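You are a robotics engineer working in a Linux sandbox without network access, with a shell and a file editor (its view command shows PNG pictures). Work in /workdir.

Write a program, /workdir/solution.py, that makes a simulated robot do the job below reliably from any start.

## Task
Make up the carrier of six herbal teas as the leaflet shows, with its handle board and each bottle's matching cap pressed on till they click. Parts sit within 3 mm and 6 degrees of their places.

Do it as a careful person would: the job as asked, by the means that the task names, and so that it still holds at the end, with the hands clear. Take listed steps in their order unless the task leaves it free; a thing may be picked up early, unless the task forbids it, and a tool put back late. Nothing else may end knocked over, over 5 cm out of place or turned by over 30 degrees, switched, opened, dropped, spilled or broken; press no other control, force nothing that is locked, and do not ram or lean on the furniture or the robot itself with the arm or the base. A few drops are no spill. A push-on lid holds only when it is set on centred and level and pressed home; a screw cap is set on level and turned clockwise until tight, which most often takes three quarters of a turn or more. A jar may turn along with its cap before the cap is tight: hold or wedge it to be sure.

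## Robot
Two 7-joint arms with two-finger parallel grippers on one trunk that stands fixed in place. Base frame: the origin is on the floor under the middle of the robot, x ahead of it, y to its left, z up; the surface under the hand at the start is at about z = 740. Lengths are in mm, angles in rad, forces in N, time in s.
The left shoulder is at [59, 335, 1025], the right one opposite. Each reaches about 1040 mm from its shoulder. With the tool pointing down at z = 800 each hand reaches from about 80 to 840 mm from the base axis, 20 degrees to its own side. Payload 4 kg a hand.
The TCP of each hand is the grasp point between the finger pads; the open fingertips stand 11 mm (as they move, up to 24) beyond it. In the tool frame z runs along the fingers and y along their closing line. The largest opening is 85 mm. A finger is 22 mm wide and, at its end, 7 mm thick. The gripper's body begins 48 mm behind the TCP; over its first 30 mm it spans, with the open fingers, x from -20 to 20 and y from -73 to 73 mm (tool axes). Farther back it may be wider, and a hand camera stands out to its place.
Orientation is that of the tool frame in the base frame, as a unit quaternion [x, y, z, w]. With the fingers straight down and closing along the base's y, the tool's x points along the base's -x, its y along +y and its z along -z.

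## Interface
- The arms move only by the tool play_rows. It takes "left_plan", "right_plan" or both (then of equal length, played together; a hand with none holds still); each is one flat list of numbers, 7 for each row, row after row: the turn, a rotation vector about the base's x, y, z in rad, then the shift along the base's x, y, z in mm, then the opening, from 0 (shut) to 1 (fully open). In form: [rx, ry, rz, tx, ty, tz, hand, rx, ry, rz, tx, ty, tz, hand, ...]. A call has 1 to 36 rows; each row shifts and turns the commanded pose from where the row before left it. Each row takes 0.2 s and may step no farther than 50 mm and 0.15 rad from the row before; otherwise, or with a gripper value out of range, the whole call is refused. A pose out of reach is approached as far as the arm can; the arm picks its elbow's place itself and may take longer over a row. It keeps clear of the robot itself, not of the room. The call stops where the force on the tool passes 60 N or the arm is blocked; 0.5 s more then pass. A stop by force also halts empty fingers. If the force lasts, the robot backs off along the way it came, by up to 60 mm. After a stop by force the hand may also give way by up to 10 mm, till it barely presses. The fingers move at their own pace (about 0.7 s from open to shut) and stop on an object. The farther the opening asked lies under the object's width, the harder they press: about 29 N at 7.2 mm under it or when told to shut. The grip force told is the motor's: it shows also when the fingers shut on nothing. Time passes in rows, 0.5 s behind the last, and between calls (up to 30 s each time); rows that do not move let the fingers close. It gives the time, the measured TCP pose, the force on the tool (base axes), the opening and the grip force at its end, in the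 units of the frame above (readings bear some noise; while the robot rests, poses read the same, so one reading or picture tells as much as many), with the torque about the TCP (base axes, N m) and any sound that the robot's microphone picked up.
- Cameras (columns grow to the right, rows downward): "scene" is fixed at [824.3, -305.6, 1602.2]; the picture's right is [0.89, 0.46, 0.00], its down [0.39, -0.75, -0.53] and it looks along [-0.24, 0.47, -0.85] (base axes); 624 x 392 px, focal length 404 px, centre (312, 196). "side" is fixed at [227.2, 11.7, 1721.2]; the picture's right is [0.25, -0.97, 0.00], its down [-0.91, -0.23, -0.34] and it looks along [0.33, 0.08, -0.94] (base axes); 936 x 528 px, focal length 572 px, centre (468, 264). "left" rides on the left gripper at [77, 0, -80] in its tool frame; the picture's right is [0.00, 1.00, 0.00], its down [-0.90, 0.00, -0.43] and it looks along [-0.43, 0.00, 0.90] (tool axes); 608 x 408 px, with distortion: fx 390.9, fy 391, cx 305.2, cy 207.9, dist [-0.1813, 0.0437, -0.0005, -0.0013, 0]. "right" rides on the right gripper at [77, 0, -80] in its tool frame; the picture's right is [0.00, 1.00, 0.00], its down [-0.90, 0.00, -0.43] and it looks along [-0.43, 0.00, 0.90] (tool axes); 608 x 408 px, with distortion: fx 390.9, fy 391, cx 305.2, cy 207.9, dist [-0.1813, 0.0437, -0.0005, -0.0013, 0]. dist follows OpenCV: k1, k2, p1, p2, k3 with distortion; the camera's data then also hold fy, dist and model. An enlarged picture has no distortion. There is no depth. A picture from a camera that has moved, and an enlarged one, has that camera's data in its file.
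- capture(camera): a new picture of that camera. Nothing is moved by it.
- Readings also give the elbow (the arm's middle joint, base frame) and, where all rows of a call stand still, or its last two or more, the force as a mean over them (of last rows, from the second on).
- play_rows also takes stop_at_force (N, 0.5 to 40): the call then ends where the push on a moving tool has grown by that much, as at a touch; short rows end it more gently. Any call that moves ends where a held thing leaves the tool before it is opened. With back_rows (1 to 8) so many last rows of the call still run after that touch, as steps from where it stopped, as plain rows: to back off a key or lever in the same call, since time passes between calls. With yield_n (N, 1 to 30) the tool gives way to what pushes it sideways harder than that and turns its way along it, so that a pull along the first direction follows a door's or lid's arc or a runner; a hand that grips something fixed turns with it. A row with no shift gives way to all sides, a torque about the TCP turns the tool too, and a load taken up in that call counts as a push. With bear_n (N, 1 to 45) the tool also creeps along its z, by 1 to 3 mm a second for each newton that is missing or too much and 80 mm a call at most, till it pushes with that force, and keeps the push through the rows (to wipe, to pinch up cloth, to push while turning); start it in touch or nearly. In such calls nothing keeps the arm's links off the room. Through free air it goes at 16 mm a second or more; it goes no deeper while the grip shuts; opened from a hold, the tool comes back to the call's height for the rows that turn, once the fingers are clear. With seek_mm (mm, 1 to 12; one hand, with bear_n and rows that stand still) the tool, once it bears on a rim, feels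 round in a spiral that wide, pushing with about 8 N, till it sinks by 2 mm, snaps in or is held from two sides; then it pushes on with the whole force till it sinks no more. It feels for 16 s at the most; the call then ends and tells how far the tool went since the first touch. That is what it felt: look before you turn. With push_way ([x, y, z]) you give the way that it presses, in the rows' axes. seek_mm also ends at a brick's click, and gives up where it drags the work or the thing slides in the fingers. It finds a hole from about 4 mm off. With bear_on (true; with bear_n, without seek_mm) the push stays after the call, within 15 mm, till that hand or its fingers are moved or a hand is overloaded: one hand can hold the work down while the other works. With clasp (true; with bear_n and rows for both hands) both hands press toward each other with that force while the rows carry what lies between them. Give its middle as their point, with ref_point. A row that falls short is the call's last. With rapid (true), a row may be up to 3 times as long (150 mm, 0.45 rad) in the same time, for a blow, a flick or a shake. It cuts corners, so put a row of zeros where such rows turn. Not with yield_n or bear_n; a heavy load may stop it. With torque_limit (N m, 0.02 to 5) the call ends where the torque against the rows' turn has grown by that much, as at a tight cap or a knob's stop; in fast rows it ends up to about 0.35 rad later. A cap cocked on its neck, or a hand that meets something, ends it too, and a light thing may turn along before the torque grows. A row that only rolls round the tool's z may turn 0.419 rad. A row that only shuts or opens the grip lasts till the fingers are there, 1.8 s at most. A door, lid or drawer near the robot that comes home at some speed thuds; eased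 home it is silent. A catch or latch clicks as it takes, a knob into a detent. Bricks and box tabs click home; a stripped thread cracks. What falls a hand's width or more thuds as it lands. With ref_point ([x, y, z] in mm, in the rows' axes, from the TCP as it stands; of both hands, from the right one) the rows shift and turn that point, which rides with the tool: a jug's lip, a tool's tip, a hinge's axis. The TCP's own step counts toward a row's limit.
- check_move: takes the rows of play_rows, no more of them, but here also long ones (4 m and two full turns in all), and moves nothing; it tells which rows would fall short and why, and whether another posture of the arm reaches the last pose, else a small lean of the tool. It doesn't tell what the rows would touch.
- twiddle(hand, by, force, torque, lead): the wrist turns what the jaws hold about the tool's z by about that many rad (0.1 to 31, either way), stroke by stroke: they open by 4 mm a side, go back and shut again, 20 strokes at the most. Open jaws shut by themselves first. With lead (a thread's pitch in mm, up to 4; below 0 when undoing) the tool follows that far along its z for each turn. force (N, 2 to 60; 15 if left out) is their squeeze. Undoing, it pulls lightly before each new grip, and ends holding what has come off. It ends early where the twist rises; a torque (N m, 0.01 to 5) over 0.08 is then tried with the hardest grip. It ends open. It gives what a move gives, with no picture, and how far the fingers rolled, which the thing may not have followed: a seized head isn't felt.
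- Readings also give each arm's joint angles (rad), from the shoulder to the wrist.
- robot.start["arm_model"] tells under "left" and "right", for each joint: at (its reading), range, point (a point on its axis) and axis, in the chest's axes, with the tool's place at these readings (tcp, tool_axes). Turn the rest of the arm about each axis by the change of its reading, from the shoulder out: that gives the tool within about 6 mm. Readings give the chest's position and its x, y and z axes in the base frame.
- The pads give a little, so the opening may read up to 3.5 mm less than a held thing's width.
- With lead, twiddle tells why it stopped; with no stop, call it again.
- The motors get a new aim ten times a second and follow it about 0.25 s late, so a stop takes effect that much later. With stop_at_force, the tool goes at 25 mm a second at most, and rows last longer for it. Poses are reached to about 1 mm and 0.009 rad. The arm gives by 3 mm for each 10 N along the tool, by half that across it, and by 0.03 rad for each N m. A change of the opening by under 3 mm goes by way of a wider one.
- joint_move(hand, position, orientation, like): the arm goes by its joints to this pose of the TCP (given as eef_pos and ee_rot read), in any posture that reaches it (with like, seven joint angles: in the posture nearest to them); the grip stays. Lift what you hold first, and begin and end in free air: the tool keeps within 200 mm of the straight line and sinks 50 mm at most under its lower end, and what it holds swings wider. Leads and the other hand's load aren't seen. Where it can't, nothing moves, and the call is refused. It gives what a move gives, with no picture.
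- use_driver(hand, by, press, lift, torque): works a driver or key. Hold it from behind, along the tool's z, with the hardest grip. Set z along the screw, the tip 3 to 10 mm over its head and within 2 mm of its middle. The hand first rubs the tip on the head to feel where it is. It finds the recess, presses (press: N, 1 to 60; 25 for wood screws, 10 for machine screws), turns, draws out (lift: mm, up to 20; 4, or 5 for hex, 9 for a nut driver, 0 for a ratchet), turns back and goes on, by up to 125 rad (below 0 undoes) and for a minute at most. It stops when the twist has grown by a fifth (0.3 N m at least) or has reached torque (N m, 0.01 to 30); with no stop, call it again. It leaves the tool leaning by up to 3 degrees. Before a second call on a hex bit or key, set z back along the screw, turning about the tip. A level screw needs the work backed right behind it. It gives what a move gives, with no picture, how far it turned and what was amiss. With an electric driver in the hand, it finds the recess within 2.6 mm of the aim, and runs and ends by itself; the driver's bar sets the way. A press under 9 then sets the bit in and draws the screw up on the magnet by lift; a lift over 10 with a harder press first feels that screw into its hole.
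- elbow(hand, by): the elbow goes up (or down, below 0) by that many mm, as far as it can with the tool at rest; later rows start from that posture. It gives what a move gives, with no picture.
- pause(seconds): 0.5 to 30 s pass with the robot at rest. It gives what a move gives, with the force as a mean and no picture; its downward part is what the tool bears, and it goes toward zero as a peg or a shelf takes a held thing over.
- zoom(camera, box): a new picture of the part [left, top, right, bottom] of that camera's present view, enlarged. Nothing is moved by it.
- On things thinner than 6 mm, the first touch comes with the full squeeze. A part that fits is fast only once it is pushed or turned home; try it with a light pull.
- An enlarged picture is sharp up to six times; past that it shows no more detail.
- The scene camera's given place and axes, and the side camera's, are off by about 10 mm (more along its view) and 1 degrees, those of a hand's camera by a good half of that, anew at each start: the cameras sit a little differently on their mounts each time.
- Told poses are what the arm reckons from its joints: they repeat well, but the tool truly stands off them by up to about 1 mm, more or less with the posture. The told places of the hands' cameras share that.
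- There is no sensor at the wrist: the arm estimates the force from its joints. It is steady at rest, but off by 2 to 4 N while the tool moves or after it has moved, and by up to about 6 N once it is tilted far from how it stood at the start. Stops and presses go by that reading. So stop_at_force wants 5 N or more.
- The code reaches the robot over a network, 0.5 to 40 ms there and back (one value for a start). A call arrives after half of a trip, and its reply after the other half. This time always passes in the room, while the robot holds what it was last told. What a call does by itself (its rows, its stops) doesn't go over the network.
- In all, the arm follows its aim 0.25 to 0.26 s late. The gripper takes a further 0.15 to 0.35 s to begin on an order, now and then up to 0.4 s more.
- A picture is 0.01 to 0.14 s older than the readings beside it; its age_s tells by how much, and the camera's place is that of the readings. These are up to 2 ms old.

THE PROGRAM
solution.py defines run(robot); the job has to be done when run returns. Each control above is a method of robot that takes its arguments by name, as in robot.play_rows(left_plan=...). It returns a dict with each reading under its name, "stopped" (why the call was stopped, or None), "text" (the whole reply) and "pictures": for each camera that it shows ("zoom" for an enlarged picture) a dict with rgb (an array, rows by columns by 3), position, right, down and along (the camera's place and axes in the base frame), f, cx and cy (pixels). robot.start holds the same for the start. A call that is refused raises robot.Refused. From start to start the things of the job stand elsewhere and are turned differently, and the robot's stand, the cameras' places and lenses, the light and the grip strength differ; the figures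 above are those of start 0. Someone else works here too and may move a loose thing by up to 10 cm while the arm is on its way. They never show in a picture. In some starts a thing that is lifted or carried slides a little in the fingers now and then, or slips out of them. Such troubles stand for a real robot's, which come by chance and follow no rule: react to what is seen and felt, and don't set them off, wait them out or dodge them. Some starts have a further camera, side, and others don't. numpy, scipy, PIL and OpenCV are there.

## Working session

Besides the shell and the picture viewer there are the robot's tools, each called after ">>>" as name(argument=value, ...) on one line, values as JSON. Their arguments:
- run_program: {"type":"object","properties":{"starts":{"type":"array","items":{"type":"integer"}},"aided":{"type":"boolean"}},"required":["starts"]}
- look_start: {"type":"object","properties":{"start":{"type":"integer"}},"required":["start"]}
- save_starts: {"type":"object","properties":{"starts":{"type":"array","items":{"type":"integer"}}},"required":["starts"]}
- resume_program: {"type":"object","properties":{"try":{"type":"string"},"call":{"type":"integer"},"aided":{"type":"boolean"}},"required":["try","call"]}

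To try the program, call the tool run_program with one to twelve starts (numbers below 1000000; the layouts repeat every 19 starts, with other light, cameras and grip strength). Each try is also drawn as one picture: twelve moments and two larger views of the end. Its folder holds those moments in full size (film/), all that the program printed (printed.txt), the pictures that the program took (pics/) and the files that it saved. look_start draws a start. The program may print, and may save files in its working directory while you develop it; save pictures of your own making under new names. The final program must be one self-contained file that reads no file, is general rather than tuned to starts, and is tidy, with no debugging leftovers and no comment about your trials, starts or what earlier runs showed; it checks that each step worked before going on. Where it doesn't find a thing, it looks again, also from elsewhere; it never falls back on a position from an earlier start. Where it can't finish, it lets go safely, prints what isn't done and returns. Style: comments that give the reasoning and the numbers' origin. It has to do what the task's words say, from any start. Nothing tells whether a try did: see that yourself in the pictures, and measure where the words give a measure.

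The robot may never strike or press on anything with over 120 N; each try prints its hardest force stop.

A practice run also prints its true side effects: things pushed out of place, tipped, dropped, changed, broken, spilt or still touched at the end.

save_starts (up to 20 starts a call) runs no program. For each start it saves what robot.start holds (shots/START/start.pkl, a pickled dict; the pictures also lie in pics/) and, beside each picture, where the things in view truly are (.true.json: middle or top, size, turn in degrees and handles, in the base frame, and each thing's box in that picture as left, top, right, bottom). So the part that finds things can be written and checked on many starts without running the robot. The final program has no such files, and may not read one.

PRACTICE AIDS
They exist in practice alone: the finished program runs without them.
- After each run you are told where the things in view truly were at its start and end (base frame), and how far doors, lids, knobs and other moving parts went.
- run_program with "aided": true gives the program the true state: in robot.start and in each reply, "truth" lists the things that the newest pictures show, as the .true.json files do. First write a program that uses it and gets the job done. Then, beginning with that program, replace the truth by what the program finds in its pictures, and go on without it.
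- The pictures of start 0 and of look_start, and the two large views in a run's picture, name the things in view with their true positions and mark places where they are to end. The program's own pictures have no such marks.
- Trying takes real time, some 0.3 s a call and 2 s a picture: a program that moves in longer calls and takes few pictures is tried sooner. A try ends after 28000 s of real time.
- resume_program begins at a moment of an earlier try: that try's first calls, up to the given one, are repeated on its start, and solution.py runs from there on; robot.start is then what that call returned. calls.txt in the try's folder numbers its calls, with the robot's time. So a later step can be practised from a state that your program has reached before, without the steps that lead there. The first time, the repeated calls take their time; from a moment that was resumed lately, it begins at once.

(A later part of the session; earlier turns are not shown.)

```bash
        hand.grip(0)
        if abs(hand.opening - pinch.width) > 3.8:
            raise Setback(f'the fingers missed the {thing}', thing.middle())
        # The pads have squared the part and brought it to their middle.
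        hold = undo(backed(pinch.pose, (tips[0] - hand.pose[0]) @ way))
        hand.load, hand.hold, hand.width, hand.first = thing, hold, pinch.width, None

    def review(self, hand):
        """Looks how the load really sits: it may have swung about the closing line."""
        view, load = hand.look(), hand.load
        pivot = join(view.tool, at(0, 0, tip(hand.width) - 10))
        within = join(undo(pivot), join(view.tool, hand.hold))

        def edges(eye):
            rows = silhouette(load.kind, place(undo(within), eye))
            return np.c_[place(within, rows[:, :3]), rows[:, 3:] @ within[1].T]

        starts = pivot, nudge(view, edges, None, pivot, lattice((4, 2), 0, (4, 2), 0, (0.8, 0.04), 0))
        fits = [fit([view], edges, None, start, (2, 0.3, 2, 0.003, 0.05, 0.003)) for start in starts]
        pose, agree = fits[1] if fits[1][1] > max(0.4, fits[0][1] + 0.15) else fits[0]
        dbg('review', load, '%.2f %.2f' % (fits[0][1], fits[1][1]), place(undo(pivot), pose[0]), np.degrees(rotvec(pivot[1].T @ pose[1])))
        if agree > 0.4:
            hand.hold = join(undo(view.tool), join(pose, within))
        load.pose = join(view.tool, hand.hold)

    def hand_over(self, giver, pinch, pose):
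        taker, thing = self.other(giver), giver.load
        self.travel(giver, giver.carrying(pose), above=True)
        self.review(giver)
        giver.go(giver.carrying(pose), pace=20)
        thing.pose = join(giver.pose, giver.hold)
        ready = backed(join(thing.pose, pinch.pose), tip(spread(pinch)))
        taker.go(*taker.route(taker.aim, backed(ready, 130))[1:], backed(ready, 45), opening=spread(pinch), pace=30)
        self.close_on(taker, thing, pinch)
        giver.let_go(min(WIDE, giver.width + 14))
        giver.go(backed(giver.aim, 30), backed(giver.aim, 110), pace=15)
        self.park(giver)

    def spots(self, hand):
        """Free places on the worktop for the load, nearest first, with room to grip it again."""
        load = hand.load
        board, points = load.kind in OUTLINE, load.points()
        user = self.right if load.kind == 'handle' else self.left
        foot = np.unique(points[:, :2].round(), axis=0)
        foot = np.vstack([np.c_[foot + shift, 0 * foot[:, 0]] for shift in lattice((12, 6), (12, 6))])
        fingers = hand_points(round(hand.width + 20))
        places = lattice((180, 20), (320, 20)) + (600, 100)
        for x, y in sorted(places, key=lambda p: np.linalg.norm(p - hand.aim[0][:2])):
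            if not 520 < np.linalg.norm((x, y) - user.shoulder[:2]) + 200 * (not board) < (740 if board else 900):
                continue
            yaws = (0, 180, 25, 205, -25, 155) if board else range(0, 360, 20)
            poses = [at(x, y, TABLE, yaw) for yaw in yaws]
            pose = min(poses, key=lambda p: hand.strain(hand.carrying(p)) + (hand.spare(raised(hand.carrying(p), 30)) < 0))
            there, body = hand.carrying(pose), place(pose, points)
            if (hand.strain(there) < 1 and hand.spare(raised(there, 30)) > 0 and self.clearance(body) > 16
                    and self.clearance(np.maximum(body, (-np.inf, -np.inf, TABLE + 45))) > (72 if board else 35)
                    and self.clearance(place(there, fingers)) > 6 and bare(self.views, place(pose, foot))):
                yield pose

    def set_down(self, hand):
        """Stands the load on the worktop, by touch. A board stands on its edge."""
        load, taken = hand.load, []
        for pose in self.spots(hand):
            if any(apart(pose, other) < 60 for other in taken):
                continue
            dbg('set_down', load, pose[0], heading(pose[1][:, 0]))
            self.travel(hand, hand.within_reach(raised(hand.carrying(pose), 30)), above=True)
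            if not hand.first:
                self.review(hand)
            hand.go(hand.within_reach(raised(hand.carrying(pose), 60)), raised(hand.carrying(pose), 28), pace=20)
            hand.feel(7, (14, 3), (24, 1.5))
            over = join(hand.pose, hand.hold)[0][2] - TABLE
            dbg('stood %.1f' % over)
            hand.go(hand.pose)
            taken.append(pose)
            if over < 11 or len(taken) > 3:
                hand.let_go(hand.width + 20)
                load.pose = pose
                self.loose.append(load)
                hand.go(backed(hand.aim, 25), raised(backed(hand.aim, 25), 20), pace=12)
                return
        raise Setback(f'there is no free place for the {load}')

    def rescue(self, thing, cloud):
        """Picks a part up as it lies, changes hands if it can't be stood up so, and sets it down."""
        for _, hand, pinch in self.pick_ways(thing, cloud)[:12]:
            second, meeting = (None, None) if upright(pinch) else self.meeting(hand, thing.kind, pinch)
            if second or upright(pinch):
                break
        else:
            raise Setback(f'the {thing} cannot be gripped as it lies', thing.middle())
        ready = backed(join(thing.pose, pinch.pose), tip(spread(pinch)))
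        dbg('RESCUE', hand.side, pinch.middle, pinch.width, 'tilt %.0f' % np.degrees(angle(ready[1][:, 2], -UP)), 'handover' if second else '')
        self.tried.append(join(thing.pose, closed(pinch)))
        self.park(self.other(hand))
        self.travel(hand, hand.within_reach(backed(ready, 45)), spread(pinch))
        self.close_on(hand, thing, pinch)
        self.fallen.remove(thing)
        hand.feel(25, (25, 3), way=UP)
        if second:
            self.hand_over(hand, second, meeting)
            hand = self.other(hand)
        self.set_down(hand)
        self.park(hand)
EOF
cat > dev/src/70_job.py <<'EOF'


# ---------------------------------------------------------------- the job

# The leaflet's steps: kind, colour and seat in the carrier, whose red dot is at +y.
# Cells lie 60 mm apart; a cap that is home has its foot 113.5 mm over its bottle's.
CELLS = [(colour, x, y) for colour, y in (('yellow', 60), ('red', 0), ('green', -60)) for x in (30, -30)]
STEPS = ([('divider', None, (0, y, FLOOR, 0)) for y in (30, -30)] + [('handle', None, (0, 0, FLOOR, 90))]
         + [('bottle', colour, (x, y, FLOOR, 0)) for colour, x, y in CELLS]
         + [('cap', colour, (x, y, FLOOR + 113.5, 0)) for colour, x, y in CELLS])
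# Openings on the way to a part and on letting go: what the neighbours leave room for.
OPENING = {'divider': (24, 22), 'handle': (25, 25), 'bottle': (52, 46), 'cap': (56, 50)}
# How far above its seat a part's foot meets the first thing that it could catch on.
ENTRY = {'divider': 54.0, 'handle': 66.0, 'bottle': 66.0, 'cap': 10.5}
SLIDE = 12.0        # how far a part may have slid down in the fingers unseen
ATTEMPTS = 8        # at one step


def grip_on(kind, tilt, shift):
    """The tool's pose in a part's frame as it grips it, shifted along the part's x."""
    lean, axes = np.radians(tilt), tool(0, tilt)
    if kind in OUTLINE:     # a point 12 mm up the pads, 9 mm under the top edge
        up, height = 12, HEIGHT[kind] - 9
    elif kind == 'bottle':  # flat on the neck, the pads' corners just over the collar at 112
        up, height = 4, 117 + 8 * np.tan(lean)
    else:                   # the pads' corners 3 mm over the cap's foot
        up, height = 3, 6 + 11 * np.sin(lean)
    return np.array([shift, 0, height]) - axes[:, 2] * (tip(WIDTH[kind]) - up), axes


class Job(Rescuer):
    """Takes the parts that stand ready and puts them in their seats."""

    def spot(self, hand, thing):
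        """Looks at a loose part from close by; it must be about where it was."""
        views = [hand.look()]
        for bottle in find_bottles(views, thing.pose[0], 140, 0.75):
            if self.outside(bottle) and min(apart(bottle.pose, t.pose) for t in self.things()) > 15:
                raise Setback('a bottle has been moved')
        turns = (0.06, 0.02) if thing.kind in OUTLINE else 0
        pose, agree = thing.fitted(views, lattice((9, 1), (9, 1), 0, 0, 0, turns))
        dbg('spot', thing, pose[0], pose[0] - thing.pose[0], '%.2f' % agree)
        if agree < 0.5:
            raise Setback(f'the {thing} is not where it was', thing.pose[0])
        thing.pose = pose

    def settle(self, hand, thing, reach):
        """A last look at a part between or just under the fingers."""
        view = hand.look()
        ways = lattice((1.5 if thing.kind in OUTLINE else reach, 0.75), (reach, 0.75), 0, 0, 0, 0)
        pose, agree = thing.fitted([view], ways, 0.7)
        dbg('settle', thing, pose[0] - thing.pose[0], '%.2f' % agree)
        if agree < 0.45:
            raise Setback(f'the {thing} has been moved', thing.pose[0])
        thing.pose = pose
        return view

    def sight_carrier(self, hand, view):
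        """Finds the carrier's rim again, less what the load and the parts in it hide."""
        view, before = view.without(hand.load.hulls()), self.carrier.pose

        def tried(pose):
            self.move_carrier(pose)
            hidden = [hull for t in self.placed + self.loose for hull in t.hulls(TABLE + HEIGHT['carrier'] + 13)]
            return self.carrier.fitted([view.without(hidden)], lattice((6, 1), (6, 1), 0, 0, 0, (0.03, 0.015)))

        pose, agree = tried(before)
        if agree < 0.7:
            yaws = heading(before[1][:, 0]) + np.arange(-45, 46, 1.5)
            for _, elsewhere in search([view], RIM, WOOD, TABLE, before[0], 120, yaws, 2):
                found = tried(elsewhere)
                if found[1] > max(0.7, agree + 0.2):
                    pose, agree = found
        dbg('carrier', pose[0], '%.2f' % heading(pose[1][:, 0]), pose[0] - before[0], '%.2f' % agree)
        self.move_carrier(pose if agree > 0.45 else before)
        if agree <= 0.45:
            raise Setback('the carrier is not where it was')

    def sight_load(self, hand, view, hold):
        """Where a bottle or cap is seen in the tool frame. Between the pads
        it can only slide along them and swing about the closing line."""
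        load = hand.load
        pivot = np.array([0, 0, HEIGHT[load.kind] - 6]), np.eye(3)

        def edges(eye):
            return load.edges(eye + pivot[0]) - np.r_[pivot[0], 0, 0, 0]

        pose = join(join(view.tool, hold), pivot)
        slack = (3, 0.5, 3, 0.005, 0.08, 0.005)
        best = fit([view], edges, load.mix, pose, slack, 1.5)
        if best[1] < 0.7:
            pose = nudge(view, edges, load.mix, pose, lattice((8, 1), 0, (12, 1), 0, (0.36, 0.04), 0))
            again = fit([view], edges, load.mix, pose, slack, 1.5)
            best = again if again[1] > best[1] + 0.15 else best
        return join(undo(view.tool), join(best[0], undo(pivot))), best[1]

    def check_load(self, hand, view):
        """Follows a slide in the fingers. The change since the grip is used, so that what the
        fit always gets wrong drops out; a pixel or so comes with the changing light. A board
        is seen edge-on and shows too little: there the touch tells."""
        load, (hold, first) = hand.load, hand.first
        if load.kind not in OUTLINE:
            seen, agree = self.sight_load(hand, view, first)
            then, now = join(view.tool, first), join(view.tool, seen)
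            shape = load.edges(place(undo(then), view.eye))
            uv, left = view.across(place(then, shape[:, :3]), shape[:, 3:] @ then[1].T)
            moved = (np.abs(((view.pixels(place(now, shape[:, :3])) - uv) * left).sum(1)) * view.sees(uv)).max()
            slid = moved > 1.5 and agree > 0.4 and now[0][2] < then[0][2] + 2       # nothing slides upward
            hand.hold = join(join(seen, undo(first)), hold) if slid else hold
            dbg('load', load, '%.2f moved %.1f' % (agree, moved), place(undo(hold), hand.hold[0]), np.degrees(rotvec(hold[1].T @ hand.hold[1])), 'SLIDE' if slid else 'slide?' if moved > 1.5 else '')
        load.pose = join(view.tool, hand.hold)

    def choose(self, hand, thing, goal):
        """The grip, and the part's turn here and at its goal, with most room round the hand.
        It must reach a little above both, where the part moves straight. Gives (cost, ...)."""
        board = thing.kind in OUTLINE
        points = [hand_points(opening) for opening in OPENING[thing.kind]]

        def cheapest(pose, yaws, grip, rise, points):
            best = np.inf, pose
            for yaw in yaws:
                turned = pose[0], pose[1] @ spin(yaw)
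                there, absolute = join(turned, grip), heading(turned[1][:, 0])
                if abs(absolute) < 115 and hand.spare(raised(there, rise)) > 0:
                    room = self.clearance(place(there, points), thing)
                    if room > 1:
                        cost = 30 / min(room, 20) + abs(absolute) / 100
                        best = min(best, (cost, turned), key=lambda found: found[0])
            return best

        best = (np.inf,)
        for tilt in {'divider': (25, 30, 35, 20), 'handle': (40, 43, 46, 49)}.get(thing.kind, range(6, 36, 3)):
            for shift in (0,) if board else (0, 2, 4):
                grip = grip_on(thing.kind, tilt, shift)
                cost = abs(tilt - 25) / 20 if board else tilt / 12 + shift / 3
                put = cheapest(goal, (0, 180) if board else (0, -8, 8), grip, 72, points[1])
                if cost + put[0] < best[0]:
                    here = thing.pose if board else at(*thing.pose[0])
                    take = cheapest(here, (0, 180) if board else range(-75, 76, 15), grip, 30, points[0])
                    best = min(best, (cost + put[0] + take[0], grip, take[1], put[1]), key=lambda found: found[0])
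        return best

    def take(self, hand, kind, colour, goal):
        """Grips the loose part of that sort that suits the goal best."""
        plans = [(self.choose(hand, t, goal), t) for t in self.loose if (t.kind, t.colour) == (kind, colour)]
        if not plans:
            raise Setback(f'no {Thing(kind, goal, colour)} stands ready')
        plan, thing = min(plans, key=lambda found: found[0][0])
        if plan[0] == np.inf:
            self.awkward += [thing] * 2
            raise Setback(f'there is no room to grip the {thing}')
        _, grip, thing.pose, turned = plan
        dbg('take', thing, thing.pose[0], 'cost %.1f yaw %.0f put %.0f tilt %.0f' % (plan[0], heading(thing.pose[1][:, 0]), heading(turned[1][:, 0]), np.degrees(angle(grip[1][:, 2], -UP))))
        self.awkward.append(thing)
        self.travel(hand, hand.within_reach(raised(join(thing.pose, grip), 60)), OPENING[kind][0], above=True)
        self.spot(hand, thing)
        hand.go(raised(join(thing.pose, grip), 28))
        self.settle(hand, thing, 6)
        hand.go(raised(join(thing.pose, grip), 22))
        if hand.feel(8, (22, 4)):
            raise Setback(f'the fingers touched something on the way to the {thing}', thing.pose[0])
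        hand.grip(0)
        if abs(hand.opening - WIDTH[kind]) > 3.8:
            raise Setback(f'the fingers missed the {thing}', thing.pose[0])
        view = self.settle(hand, thing, 8)
        self.awkward.remove(thing)
        self.loose.remove(thing)
        thing.turn = goal[1].T @ turned[1]
        hand.load, hand.hold, hand.width = thing, join(undo(view.tool), thing.pose), WIDTH[kind]
        hand.first = hand.hold, None if kind in OUTLINE else self.sight_load(hand, view, hand.hold)[0]

    def target(self, hand, seat):
        """Looks at the load and at where it is to go; gives that pose."""
        view = hand.look()
        self.check_load(hand, view)
        self.sight_carrier(hand, view)
        goal = self.goal(seat)
        return goal[0], goal[1] @ hand.load.turn

    def mouth(self, hand, goal):
        """The cap's seat on the bottle as it really stands: it has 2 mm of play in its cell."""
        bottle = min((t for t in self.placed if t.kind == 'bottle'), key=lambda t: apart(t.pose, goal))
        view = hand.look()
        self.check_load(hand, view)
        hidden = [hull for t in self.placed if t.kind == 'handle' for hull in t.hulls(bottle.pose[0][2] + 140)]
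        pose, agree = bottle.fitted([view.without(hand.load.hulls() + hidden)], lattice((5, 0.5), (5, 0.5), 0, 0, 0, 0))
        dbg('mouth', pose[0], pose[0] - bottle.pose[0], '%.2f' % agree)
        if agree < 0.5:
            raise Setback(f'the mouth of the {bottle} was not made out')
        bottle.pose, bottle.seat = pose, join(undo(self.carrier.pose), pose)
        return place(pose, (0, 0, 113.5)), goal[1]

    def lower(self, hand, goal):
        """Lowers the load from just over its entry by touch; True if it is home. The stop
        comes a quarter second late, so the rows are short where a touch is likely."""
        kind = hand.load.kind

        def short():
            return (join(hand.pose, hand.hold)[0] - goal[0])[2]

        hand.clicked = False
        legs = [(30, 1.0)] if kind == 'cap' else [(25.5, 1.5), (ENTRY[kind] - 25, 4), (21, 1.5)]
        hand.feel(7, *legs)
        dbg('lowered %.1f' % short(), hand.clicked, (hand.stopped or '')[:50])
        # A snap takes some force, and a divider may drag in its grooves.
        stiff = {'cap': short() < 7, 'handle': short() < SLIDE + 6, 'divider': 2 < short() < ENTRY[kind] - 15}
        if stiff.get(kind) and not hand.clicked:
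            hand.feel(22, (max(short(), 0) + 10, 1.0))
            dbg('pressed %.1f' % short(), hand.clicked, (hand.stopped or '')[:50])
        home = hand.clicked if kind in ('cap', 'handle') else short() < SLIDE
        hand.play([(np.zeros(3), max(0.0, (hand.pose[0] - hand.aim[0])[2]) * UP)])      # take the push off
        return home

    def seat(self, thing, goal):
        thing.pose, thing.seat = goal, join(undo(self.carrier.pose), goal)
        self.placed.append(thing)

    def put(self, hand, seat):
        """Brings the load to its seat, lets go and looks whether it is there."""
        load, kind = hand.load, hand.load.kind
        # A bottle comes down 10 mm off the handle; a cap waits over the handle, where
        # the camera sees the mouth past it.
        aside = {'bottle': (10 * np.sign(seat[0]), 0, 0), 'cap': (-35, 0, 44)}.get(kind, (0, 0, 0))
        over = ENTRY[kind] + (8 if kind == 'cap' else SLIDE)

        def waiting(goal):
            pose = goal[0] + self.carrier.pose[1] @ aside + (ENTRY[kind] + 18) * UP, goal[1]
            return hand.within_reach(hand.carrying(pose))

        goal = self.goal(seat)
        # The handle and the leaning hand would hide the carrier, so that look is from short of it.
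        self.travel(hand, waiting((goal[0] - [0, 110 * (kind == 'handle'), 0], goal[1] @ load.turn)), above=True)
        for _ in range(3):
            before = self.carrier.pose
            goal = self.target(hand, seat)
            self.travel(hand, waiting(goal), above=True)
            if apart(before, self.carrier.pose) < 15:
                break
        for miss in ((0, 0), (0, 0), (1, 0), (-1, 0), (0, 1.2), (0, -1.2)):
            if kind == 'cap':
                goal = self.mouth(hand, goal)
                hand.go(hand.carrying(raised(goal, ENTRY[kind] + 60)), pace=20)
            else:
                hand.go(waiting(goal), pace=20)
                goal = self.target(hand, seat)
            aim = place(goal, (*miss, 0)), goal[1]
            hand.go(hand.carrying(raised(aim, over)), pace=15)
            if self.lower(hand, goal):
                break
            hand.go(hand.carrying(raised(aim, ENTRY[kind] + (60 if kind == 'cap' else 16))), waiting(goal), pace=10)
        else:
            raise Setback(f'the {load} does not go in')
        hand.load = None
        self.seat(load, goal)
        hand.grip(OPENING[kind][1])
        hand.go(raised(hand.aim, 20), raised(hand.aim, 68), pace=20)
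        pose, agree = load.fitted([hand.look()], lattice((4, 0.5), (4, 0.5), 0, 0, 0, 0))
        dbg('placed', load, pose[0] - goal[0], '%.2f' % agree)
        if not hand.clicked and (agree < 0.45 or np.linalg.norm(pose[0] - goal[0]) > 5):
            self.placed.remove(load)
            raise Setback(f'the {load} does not sit right', goal[0])

    def step(self, kind, colour, seat):
        left, right, goal = self.left, self.right, self.goal(seat)
        hand = right if kind == 'handle' else left
        if kind == 'divider' and not right.load and any(t.kind == 'handle' for t in self.loose):
            # The handle stands too close beside the last divider: the right hand holds it
            # out of the way, toward the robot and just over the caps.
            if min([self.choose(left, t, goal)[0] for t in self.loose if t.kind == kind], default=0) > 12:
                self.park(left)
                self.take(right, 'handle', None, self.goal(STEPS[2][2]))
                self.travel(right, (right.aim[0] + (-120, -85, 28), right.aim[1]))
        if kind == 'handle':
            self.park(left)
        if not hand.load:
            self.take(hand, kind, colour, goal)
        self.put(hand, seat)
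        if kind == 'handle':
            self.park(right)

    def clear_hands(self):
        """Draws both hands back from what they touch, sets down what they hold and parks them."""
        hands = sorted((self.left, self.right), key=lambda hand: hand.load is not None)
        for hand in hands:
            if not hand.load:
                hand.grip(min(WIDE, max(hand.ask, hand.opening + 15)))
                hand.go(hand.within_reach(backed(hand.aim, 30)), pace=15)
        for hand in hands:
            if hand.load and (hand.first or upright(Pinch(undo(hand.hold), *[None] * 4))):
                self.set_down(hand)
            elif hand.load:
                self.lay_down(hand)
            self.park(hand)

    def recover(self, near):
        """After a setback: looks at everything anew, and stands up what is missing. A part
        that twice could not be taken where it stands is moved to where there is room."""
        wanted = STEPS[len(self.placed):]
        self.clear_hands()
        self.fallen = []
        self.survey(wanted)
        for thing in list(self.loose):
            if sum(apart(thing.pose, t.pose) < 12 for t in self.awkward) > 1:
                self.awkward = [t for t in self.awkward if apart(thing.pose, t.pose) >= 12]
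                self.loose.remove(thing)
                near = thing.pose[0]
        for kind, colour in self.missing(wanted):
            thing, cloud = self.seek(kind, colour, near)
            goal = self.goal(wanted[0][2])
            if ((kind, colour) == wanted[0][:2] and kind in ('divider', 'bottle') and
                    np.linalg.norm(thing.pose[0] - goal[0]) < 4 and angle(thing.pose[1][:, 2], UP) < 0.08):
                return self.seat(thing, goal)
            self.fallen.append(thing)
            self.rescue(thing, cloud)

    def confirmed(self):
        """The placed parts that a last look from above shows where they belong; a bottle is under its cap."""
        x, y, _ = self.carrier.pose[0]
        views = [self.look_from(self.left, x + dx, y, 1120, tilt) for dx, tilt in ((-50, 15), (0, 25), (50, 30))]
        self.park(self.left)
        for thing in self.placed:
            if thing.kind in ('cap', 'handle'):
                pose, agree = max((thing.fitted([view], lattice((6, 1), (6, 1), 0, 0, 0, 0)) for view in views),
                                  key=lambda found: found[1])
                dbg('final', thing, pose[0] - thing.pose[0], '%.2f' % agree)
                if agree < 0.45:
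                    print(f'Not confirmed: the {thing} is not seen in its place')

    def work(self):
        self.unfold(self.right)
        views = self.unfold(self.left)
        self.survey(STEPS, views)
        self.dot = self.find_dot()
        attempts, near, upset = collections.Counter(), None, bool(self.missing(STEPS))
        while len(self.placed) < len(STEPS) and attempts[len(self.placed)] < ATTEMPTS:
            try:
                if upset:
                    self.recover(near)
                    upset = False
                else:
                    self.step(*STEPS[len(self.placed)])
            except (Setback, self.robot.Refused) as setback:
                print('Setback:', str(setback)[:75])
                attempts[len(self.placed)] += 1
                near, upset = near if getattr(setback, 'place', None) is None else setback.place, True
        self.clear_hands()
        self.confirmed()
        for kind, colour, _ in STEPS[len(self.placed):]:
            print('Not done:', Thing(kind, None, colour))
        print('Done' if len(self.placed) == len(STEPS) else 'Stopped')


def run(robot):
    Job(robot).work()
EOF
python - <<'EOF'
def sub(f,a,b):
    s=open(f).read();assert a in s,(f,a);open(f,'w').write(s.replace(a,b,1))
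sub('dev/src/00_head.py','import copy\n','import collections\nimport copy\n')
sub('dev/src/50_bench.py','''        self.dot = 1  ''','''        self.tried, self.awkward = [], []       # grips and parts that have failed
        self.dot = 1  ''')
F='dev/src/45_fallen.py'
sub(F,"def fit_freely(views, kind, pose, slack=4.0):","def fit_freely(views, kind, pose, slack=4.0, swing=0.08):")
sub(F,"    turns = slack / 50, slack / 50, slack / 50 * (kind in OUTLINE)\n","    turns = swing, swing, swing * (kind in OUTLINE)\n")
sub(F,"def find_fallen(views, cloud, kind, colour, known):","def find_fallen(views, cloud, kind, colour, known, poses=()):")
sub(F,"    poses = guesses(kind, points)\n","    poses = list(poses) + guesses(kind, points)\n")
sub('dev/src/20_vision.py','def path(','''def nearest(views, point, count):
    return sorted(views, key=lambda view: np.linalg.norm(view.eye - point))[:count]


def path(''')
T='dev/src/40_things.py'
sub(T,'''            near = min(views, key=lambda view: np.linalg.norm(view.eye - self.pose[0]))
            starts.insert(0, nudge(near, self.edges''','''            starts.insert(0, nudge(nearest(views, self.pose[0], 1)[0], self.edges''')
s=open(T).read();i=s.index('def find_carrier(');j=s.index('def find_bottles(')
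s=s[:i]+'''def find_carrier(views, hidden, before):
    """The carrier anywhere in reach, or where it was before, less what the parts in it hide."""
    found = [(None, 0.55)]
    starts = [(views, pose) for _, pose in search(views, RIM, WOOD, TABLE, (620, 120), (230, 250),
                                                  np.arange(-60, 61, 1.5), 2)]
    for seen, pose in starts + ([([view.without(hidden) for view in views], before.pose)] if before else []):
        found.append(Thing('carrier', pose).fitted(seen))
        dbg('carrier?', found[-1][0][0], found[-1][1])
    pose = max(found, key=lambda f: f[1])[0]
    return pose and Thing('carrier', pose)


def find_boards(views, kind, before):
    """Boards that stand where one stood before, or in the rack, whose plate is 4 mm thick."""
    top = board_edges(kind, 999 * UP)
    starts = search(views, top[top[:, 2] == HEIGHT[kind]], WOOD, TABLE + 4, (720, -80), 150, np.arange(-45, 46, 2.0), 4)
    fits = [Thing(kind, pose).fitted(views, lattice((9, 1), 0, 0, 0, 0, 0))
            for pose in before + [pose for score, pose in starts if score > 0.5]]
    found = []
    for pose, agree in sorted(fits, key=lambda f: -f[1]):
        dbg(kind + '?', pose[0], agree) if agree > 0.4 else 0
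        if agree > 0.52 and all(np.linalg.norm(board.pose[0] - pose[0]) > 30 for board in found):
            found.append(Thing(kind, pose))
    return found


'''+s[j:]
open(T,'w').write(s)
EOF
python dev/build.py
```

```text
1743 lines
```

```bash
cd /workdir && wc -l dev/src/* && cat dev/src/00_head.py dev/src/20_vision.py
```

```text
  102 dev/src/00_head.py
  204 dev/src/20_vision.py
  238 dev/src/30_hand.py
  186 dev/src/40_things.py
  199 dev/src/45_fallen.py
  152 dev/src/50_bench.py
  276 dev/src/60_rescue.py
  354 dev/src/70_job.py
 1711 total
"""Makes up the carrier of six herbal teas in the leaflet's order: two dividers,
the handle board, the yellow, red and green bottles, then their caps.

Everything is found with the hands' cameras, each first trued against its own
fingers. A part is looked at again just before it is gripped, and the carrier
just before a part goes in. Parts are lowered by touch and checked by eye.
Lengths are in mm; yaw and tilt in degrees. A pose is (place, axes as columns).
"""
import collections
import copy
import functools

import cv2
import numpy as np
from scipy.spatial import cKDTree
from scipy.spatial.transform import Rotation as Rot

UP = np.array([0.0, 0.0, 1.0])
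TABLE = 740.0   # height of the worktop
WALL = 494.0    # y of the wall at the robot's left


class Setback(Exception):
    """A step did not go as meant; the job looks again and tries anew.
    If a part is lost, place is where to look for it first."""

    def __init__(self, what, place=None):
        super().__init__(what)
        self.place = place


# ---------------------------------------------------------------- poses

def spin(yaw):
    return Rot.from_euler('z', yaw, degrees=True).as_matrix()


def tool(yaw, tilt):
    """Tool axes: fingers down, camera on the far side, turned by yaw about the
    vertical, the wrist leaning back by tilt about the closing line."""
    return spin(yaw) @ Rot.from_euler('xy', [180, -tilt], degrees=True).as_matrix()


def turn(vector):
    return Rot.from_rotvec(vector).as_matrix()


def rotvec(axes):
    return Rot.from_matrix(axes).as_rotvec()


def heading(vector):
    return np.degrees(np.arctan2(vector[1], vector[0]))


def place(pose, points):
    return pose[0] + np.asarray(points, float) @ pose[1].T


def join(outer, inner):
    return place(outer, inner[0]), outer[1] @ inner[1]


def undo(pose):
    return -pose[0] @ pose[1], pose[1].T


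def at(x, y, z, yaw=0.0):
    return np.array([x, y, z], float), spin(yaw)


def raised(pose, height):
    return pose[0] + height * UP, pose[1]


def apart(one, other):
    return np.linalg.norm((one[0] - other[0])[:2])


def backed(pose, length):
    """A tool's pose drawn back along its fingers."""
    return pose[0] - length * pose[1][:, 2], pose[1]


def along(way, count=9):
    """Poses spread over the straight legs of a way."""
    return [(a[0] + s * (b[0] - a[0]), turn(s * rotvec(b[1] @ a[1].T)) @ a[1])
            for a, b in zip(way, way[1:]) for s in np.linspace(0, 1, count)]


def unit(vector):
    return vector / (np.linalg.norm(vector) + 1e-9)


def angle(one, other):
    return np.arccos(np.clip(unit(one) @ unit(other), -1, 1))


def lattice(*spans):
    """All combinations of (limit, step) ranges; a 0 stands for no move."""
    axes = [np.arange(-s[0], s[0] + 1e-6, s[1]) if s else [0.0] for s in spans]
    return np.stack(np.meshgrid(*axes), -1).reshape(-1, len(spans))


# ---------------------------------------------------------------- pictures

# Mixes of red, green and blue in which a thing's edges stand out.
GREY, BLUE, WOOD = (1 / 3, 1 / 3, 1 / 3), (0, 0, 1), (1, 0, -1)
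TINT = {'yellow': (0.6, 0.4, -1), 'red': (1, -0.5, -0.5), 'green': (-1.4, 1.4, 0)}


def colour_cast(pictures):
    """A camera's colour of grey: most of what it sees is the grey worktop."""
    rgb = np.vstack([p['rgb'][::4, ::4].reshape(-1, 3) for p in pictures]).astype(float)
    rgb = rgb[(rgb.min(1) > 30) & (rgb.max(1) < 240) & (rgb.min(1) > 0.65 * rgb.max(1))]
    return np.median(rgb / rgb.mean(1, keepdims=True), 0)


class View:
    """A picture with its colour cast taken out, and its camera's pose."""

    def __init__(self, picture, cast, pose):
        self.lens = picture
        self.eye, self.axes = pose
        rgb = np.minimum(picture['rgb'] / cast, 255 / cast.max()).astype(np.float32)
        self.rgb = cv2.GaussianBlur(rgb, (0, 0), 0.7)
        self.clear = np.ones(rgb.shape[:2], np.float32)

    def pixels(self, points):
        d = (points - self.eye) @ self.axes
        x, y = (d[..., k] / np.maximum(d[..., 2], 1.0) for k in (0, 1))
        if 'dist' in self.lens:
            k1, k2, p1, p2, k3 = self.lens['dist']
            r2 = np.minimum(x * x + y * y, 2.0)
            k = 1 + r2 * (k1 + r2 * (k2 + r2 * k3))
            x, y = (x * k + 2 * p1 * x * y + p2 * (r2 + 2 * x * x),
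                    y * k + p1 * (r2 + 2 * y * y) + 2 * p2 * x * y)
        f = self.lens['f']
        uv = np.stack([self.lens['cx'] + f * x, self.lens['cy'] + self.lens.get('fy', f) * y], -1)
        return np.clip(uv, -9999, 9999)

    def across(self, points, tangents):
        """Pixels of edge points, and the edges' left in the picture."""
        uv = self.pixels(points)
        along = self.pixels(points + 0.2 * tangents) - uv
        return uv, along[..., ::-1] * [1, -1] / (np.linalg.norm(along, axis=-1, keepdims=True) + 1e-9)

    def scale(self, point):
        return self.lens['f'] / np.linalg.norm(point - self.eye)

    def read(self, image, uv):
        """The image's values at an array of pixels; 0 outside it."""
        grid = uv.reshape(-1, uv.shape[-2], 2).astype(np.float32)
        values = cv2.remap(image, grid[..., 0], grid[..., 1], cv2.INTER_LINEAR)
        return values.reshape(uv.shape[:-1] + image.shape[2:])

    def sees(self, uv):
        return self.read(self.clear, uv) > 0.999

    def colours(self, points):
        uv = self.pixels(points)
        return self.read(self.rgb, uv)[self.sees(uv)]

    def channel(self, mix):
        """One mix of the colours, or with None all three."""
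        return self.rgb if mix is None else self.rgb @ np.array(mix, np.float32)

    def without(self, hulls):
        """The view less what these convex clouds of points cover."""
        view = copy.copy(self)
        view.clear = self.clear.copy()
        for points in hulls:
            if ((points - self.eye) @ self.axes[:, 2]).min() > 5:
                cv2.fillConvexPoly(view.clear, cv2.convexHull(self.pixels(points).round().astype(np.int32)), 0)
        return view


def nearest(views, point, count):
    return sorted(views, key=lambda view: np.linalg.norm(view.eye - point))[:count]


def path(*corners, step=3.0):
    """Edge samples (point, tangent) along a line whose brighter side is on its left."""
    rows = []
    for a, b in zip(np.array(corners[:-1], float), np.array(corners[1:], float)):
        length = np.linalg.norm(b - a)
        n = max(1, int(length / step))
        rows += [np.r_[a + (b - a) * (k + 0.5) / n, (b - a) / length] for k in range(n)]
    return np.array(rows)


def ring(radius, z, sense=1):
    """A level circle's edge samples; sense 1 if it is brighter inside, -1 if outside."""
    a = np.arange(48) * 2 * np.pi / 48
    return np.c_[radius * np.cos(a), radius * np.sin(a), z + 0 * a,
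                 -sense * np.sin(a), sense * np.cos(a), 0 * a]


def fit(views, edges, mix, pose, slack, reach=2.5):
    """Moves a pose till a shape's edges lie on those of the pictures. edges(eye)
    gives those seen from there, slack is how far the pose may be off along and
    about its own axes (mm, rad), reach how far an edge is sought (mm).
    Gives the pose and the share of the edges in view that agree with it."""
    images = [view.channel(mix) for view in views]
    slack, moved = np.array(slack, float), np.zeros(6)
    for span in reach * np.array([1, 1, 0.6, 0.4, 0.25, 0, 0]):
        rows, gaps, weights, agree = [], [], [], []
        for view, image in zip(views, images):
            shape = edges(place(undo(pose), view.eye))
            points = place(pose, shape[:, :3])
            uv, left = view.across(points, shape[:, 3:] @ pose[1].T)
            scale = view.scale(points.mean(0))
            wide = max(2.0, max(span, 0.6) * scale)
            s = np.arange(-np.ceil(wide) - 1, np.ceil(wide) + 1.1, 0.5)
            line, along = uv[:, None] + left[:, None] * s[:, None], left[:, None, ::-1] * [-1, 1]
            profile = sum(view.read(image, line + k * along) for k in (-1, 0, 1)) / 3
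            rise = profile[:, 2:] - profile[:, :-2]
            rise = np.linalg.norm(rise, axis=2) / 1.5 if mix is None else rise
            a, b, c, s = rise[:, :-2], rise[:, 1:-1], rise[:, 2:], s[2:-2]
            # A picture's grain makes steps of up to 1.5 grey levels a pixel.
            peak = np.where((b >= a) & (b > c) & (b > 1.5), b, 0)
            best = np.arange(len(b)), np.argmax(np.sqrt(peak) * np.exp(-0.7 * (s / wide) ** 2), 1)
            gap = s[best[1]] + 0.25 * np.clip((a - c) / np.minimum(a - 2 * b + c, -1e-6), -2, 2)[best]
            seen = view.sees(uv + 2 * left) & view.sees(uv - 2 * left)
            pull = np.stack([((view.pixels(points + 0.1 * axis) - uv) * left).sum(1) / 0.1
                             for axis in pose[1].T], 1)
            rows.append(np.c_[pull, np.cross(shape[:, :3], pull)] / wide)
            gaps.append(gap / wide)
            weights.append(seen * peak[best] / (peak[best] + 4))
            agree.append(((np.abs(gap) < max(0.8, 0.5 * scale)) & (peak[best] > 0))[seen])
        rows, gaps, weights = np.vstack(rows) * slack, np.hstack(gaps), np.hstack(weights)
        step = np.zeros(6)
        for _ in range(4):
            # Edges further off than a third of the search count less and less.
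            w = weights / (0.3 + (gaps - rows @ step) ** 2 / 0.3) ** 2
            step = np.linalg.solve((rows.T * w) @ rows + np.eye(6), (rows.T * w) @ gaps - moved)
        moved += step
        pose = join(pose, ((step * slack)[:3], turn((step * slack)[3:])))
    agree = np.hstack(agree)
    return pose, agree.sum() / max(len(agree), 0.25 * len(shape))


def nudge(view, edges, mix, pose, ways):
    """The best for a shape of a set of moves, each (shift, turn) in the pose's own axes."""
    shape = edges(place(undo(pose), view.eye))
    shape = shape[view.sees(view.pixels(place(pose, shape[:, :3])))]
    if not len(shape):
        return pose
    shape = shape[::1 + len(shape) // 90]
    places, axes = place(pose, ways[:, :3]), pose[1] @ turn(ways[:, 3:])
    points, tangents = (np.einsum('kij,nj->kni', axes, shape[:, k:k + 3]) for k in (0, 3))
    uv, left = view.across(places[:, None] + points, tangents)
    wide = max(1.5, view.scale(place(pose, shape[:, :3].mean(0))))
    image = cv2.GaussianBlur(view.channel(mix), (0, 0), wide / 2)
    rise = view.read(image, uv + wide * left) - view.read(image, uv - wide * left)
    rise = np.linalg.norm(rise, axis=2) if mix is None else rise
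    best = np.argmax((rise / (np.abs(rise) + 10) * view.sees(uv)).sum(1))
    return places[best], axes[best]


def search(views, shape, mix, foot, middle, half, yaws=(0.0,), count=16):
    """Seeks the level edges of a thing whose foot is at that height, within half
    (x, y) of a middle. All pictures are laid on the edges' plane, where only what
    lies in it coincides. Gives (score, pose), best first."""
    step = 1.5
    rim = int(np.linalg.norm(shape[:, :2], axis=1).max() / step) + 2
    x, y = (m + step * np.arange(-int(h / step) - rim, int(h / step) + rim + 1)
            for m, h in zip(middle[:2], np.broadcast_to(half, 2)))
    grid = np.stack([*np.meshgrid(x, y, indexing='ij'), np.full((len(x), len(y)), foot + shape[0, 2])], -1)
    slope, seen = np.zeros((len(x), len(y), 2), np.float32), np.zeros((len(x), len(y)), np.float32)
    for view in views:
        uv = view.pixels(grid.astype(np.float32))
        rise = np.stack(np.gradient(cv2.GaussianBlur(view.read(view.channel(mix), uv), (0, 0), 0.8)), -1)
        valid = cv2.erode(view.sees(uv).astype(np.uint8), np.ones((5, 5), np.uint8))
        slope += valid[..., None] * rise / (np.linalg.norm(rise, axis=2, keepdims=True) + 2.5)
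        seen += valid
    slope /= np.maximum(seen, 1)[..., None]
    best, best_yaw = np.zeros(seen.shape), np.zeros(seen.shape)
    for yaw in yaws:
        points, along = (shape[:, k:k + 3] @ spin(yaw).T for k in (0, 3))
        stamp = np.zeros((2 * rim + 1, 2 * rim + 1, 3), np.float32)
        np.add.at(stamp, tuple((points[:, :2] / step).round().astype(int).T + rim),
                  np.c_[-along[:, 1], along[:, 0], np.ones(len(shape))] / len(shape))
        score = sum(cv2.filter2D(slope[..., k], -1, stamp[..., k]) for k in (0, 1))
        score /= np.maximum(0.7, cv2.filter2D(np.minimum(seen, 1), -1, stamp[..., 2]))
        best_yaw[score > best], best = yaw, np.maximum(best, score)
    best, found = best[rim:-rim, rim:-rim].copy(), []
    while len(found) < count and best.max() > 0.25:
        i, j = np.unravel_index(np.argmax(best), best.shape)
        found.append((best[i, j], at(x[i + rim], y[j + rim], foot, best_yaw[i + rim, j + rim])))
        cv2.circle(best, (int(j), int(i)), 16, 0, -1)
    return found


def colour_map(rgb):
    """Which of these colours are yellow, red, green, wood and grey. The wood's hue
    is 32 degrees, the caps' are 42, 2 and 140; a gleam pales them but keeps the hue."""
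    hsv = cv2.cvtColor(np.asarray(rgb, np.float32)[None], cv2.COLOR_RGB2HSV)[0] if len(rgb) else np.zeros((0, 3))
    hue, sat = (hsv[:, 0] + 90) % 360 - 90, hsv[:, 1]
    return {'yellow': (hue > 34) & (hue < 56) & (sat > 0.35), 'red': (np.abs(hue - 2) < 17) & (sat > 0.3),
            'green': (hue > 95) & (hue < 175) & (sat > 0.13), 'wood': (hue > 19) & (hue < 41) & (sat > 0.15),
            'grey': sat < 0.13}


def shares(rgb):
    return {name: found.sum() / max(1, len(found)) for name, found in colour_map(rgb).items()}
```

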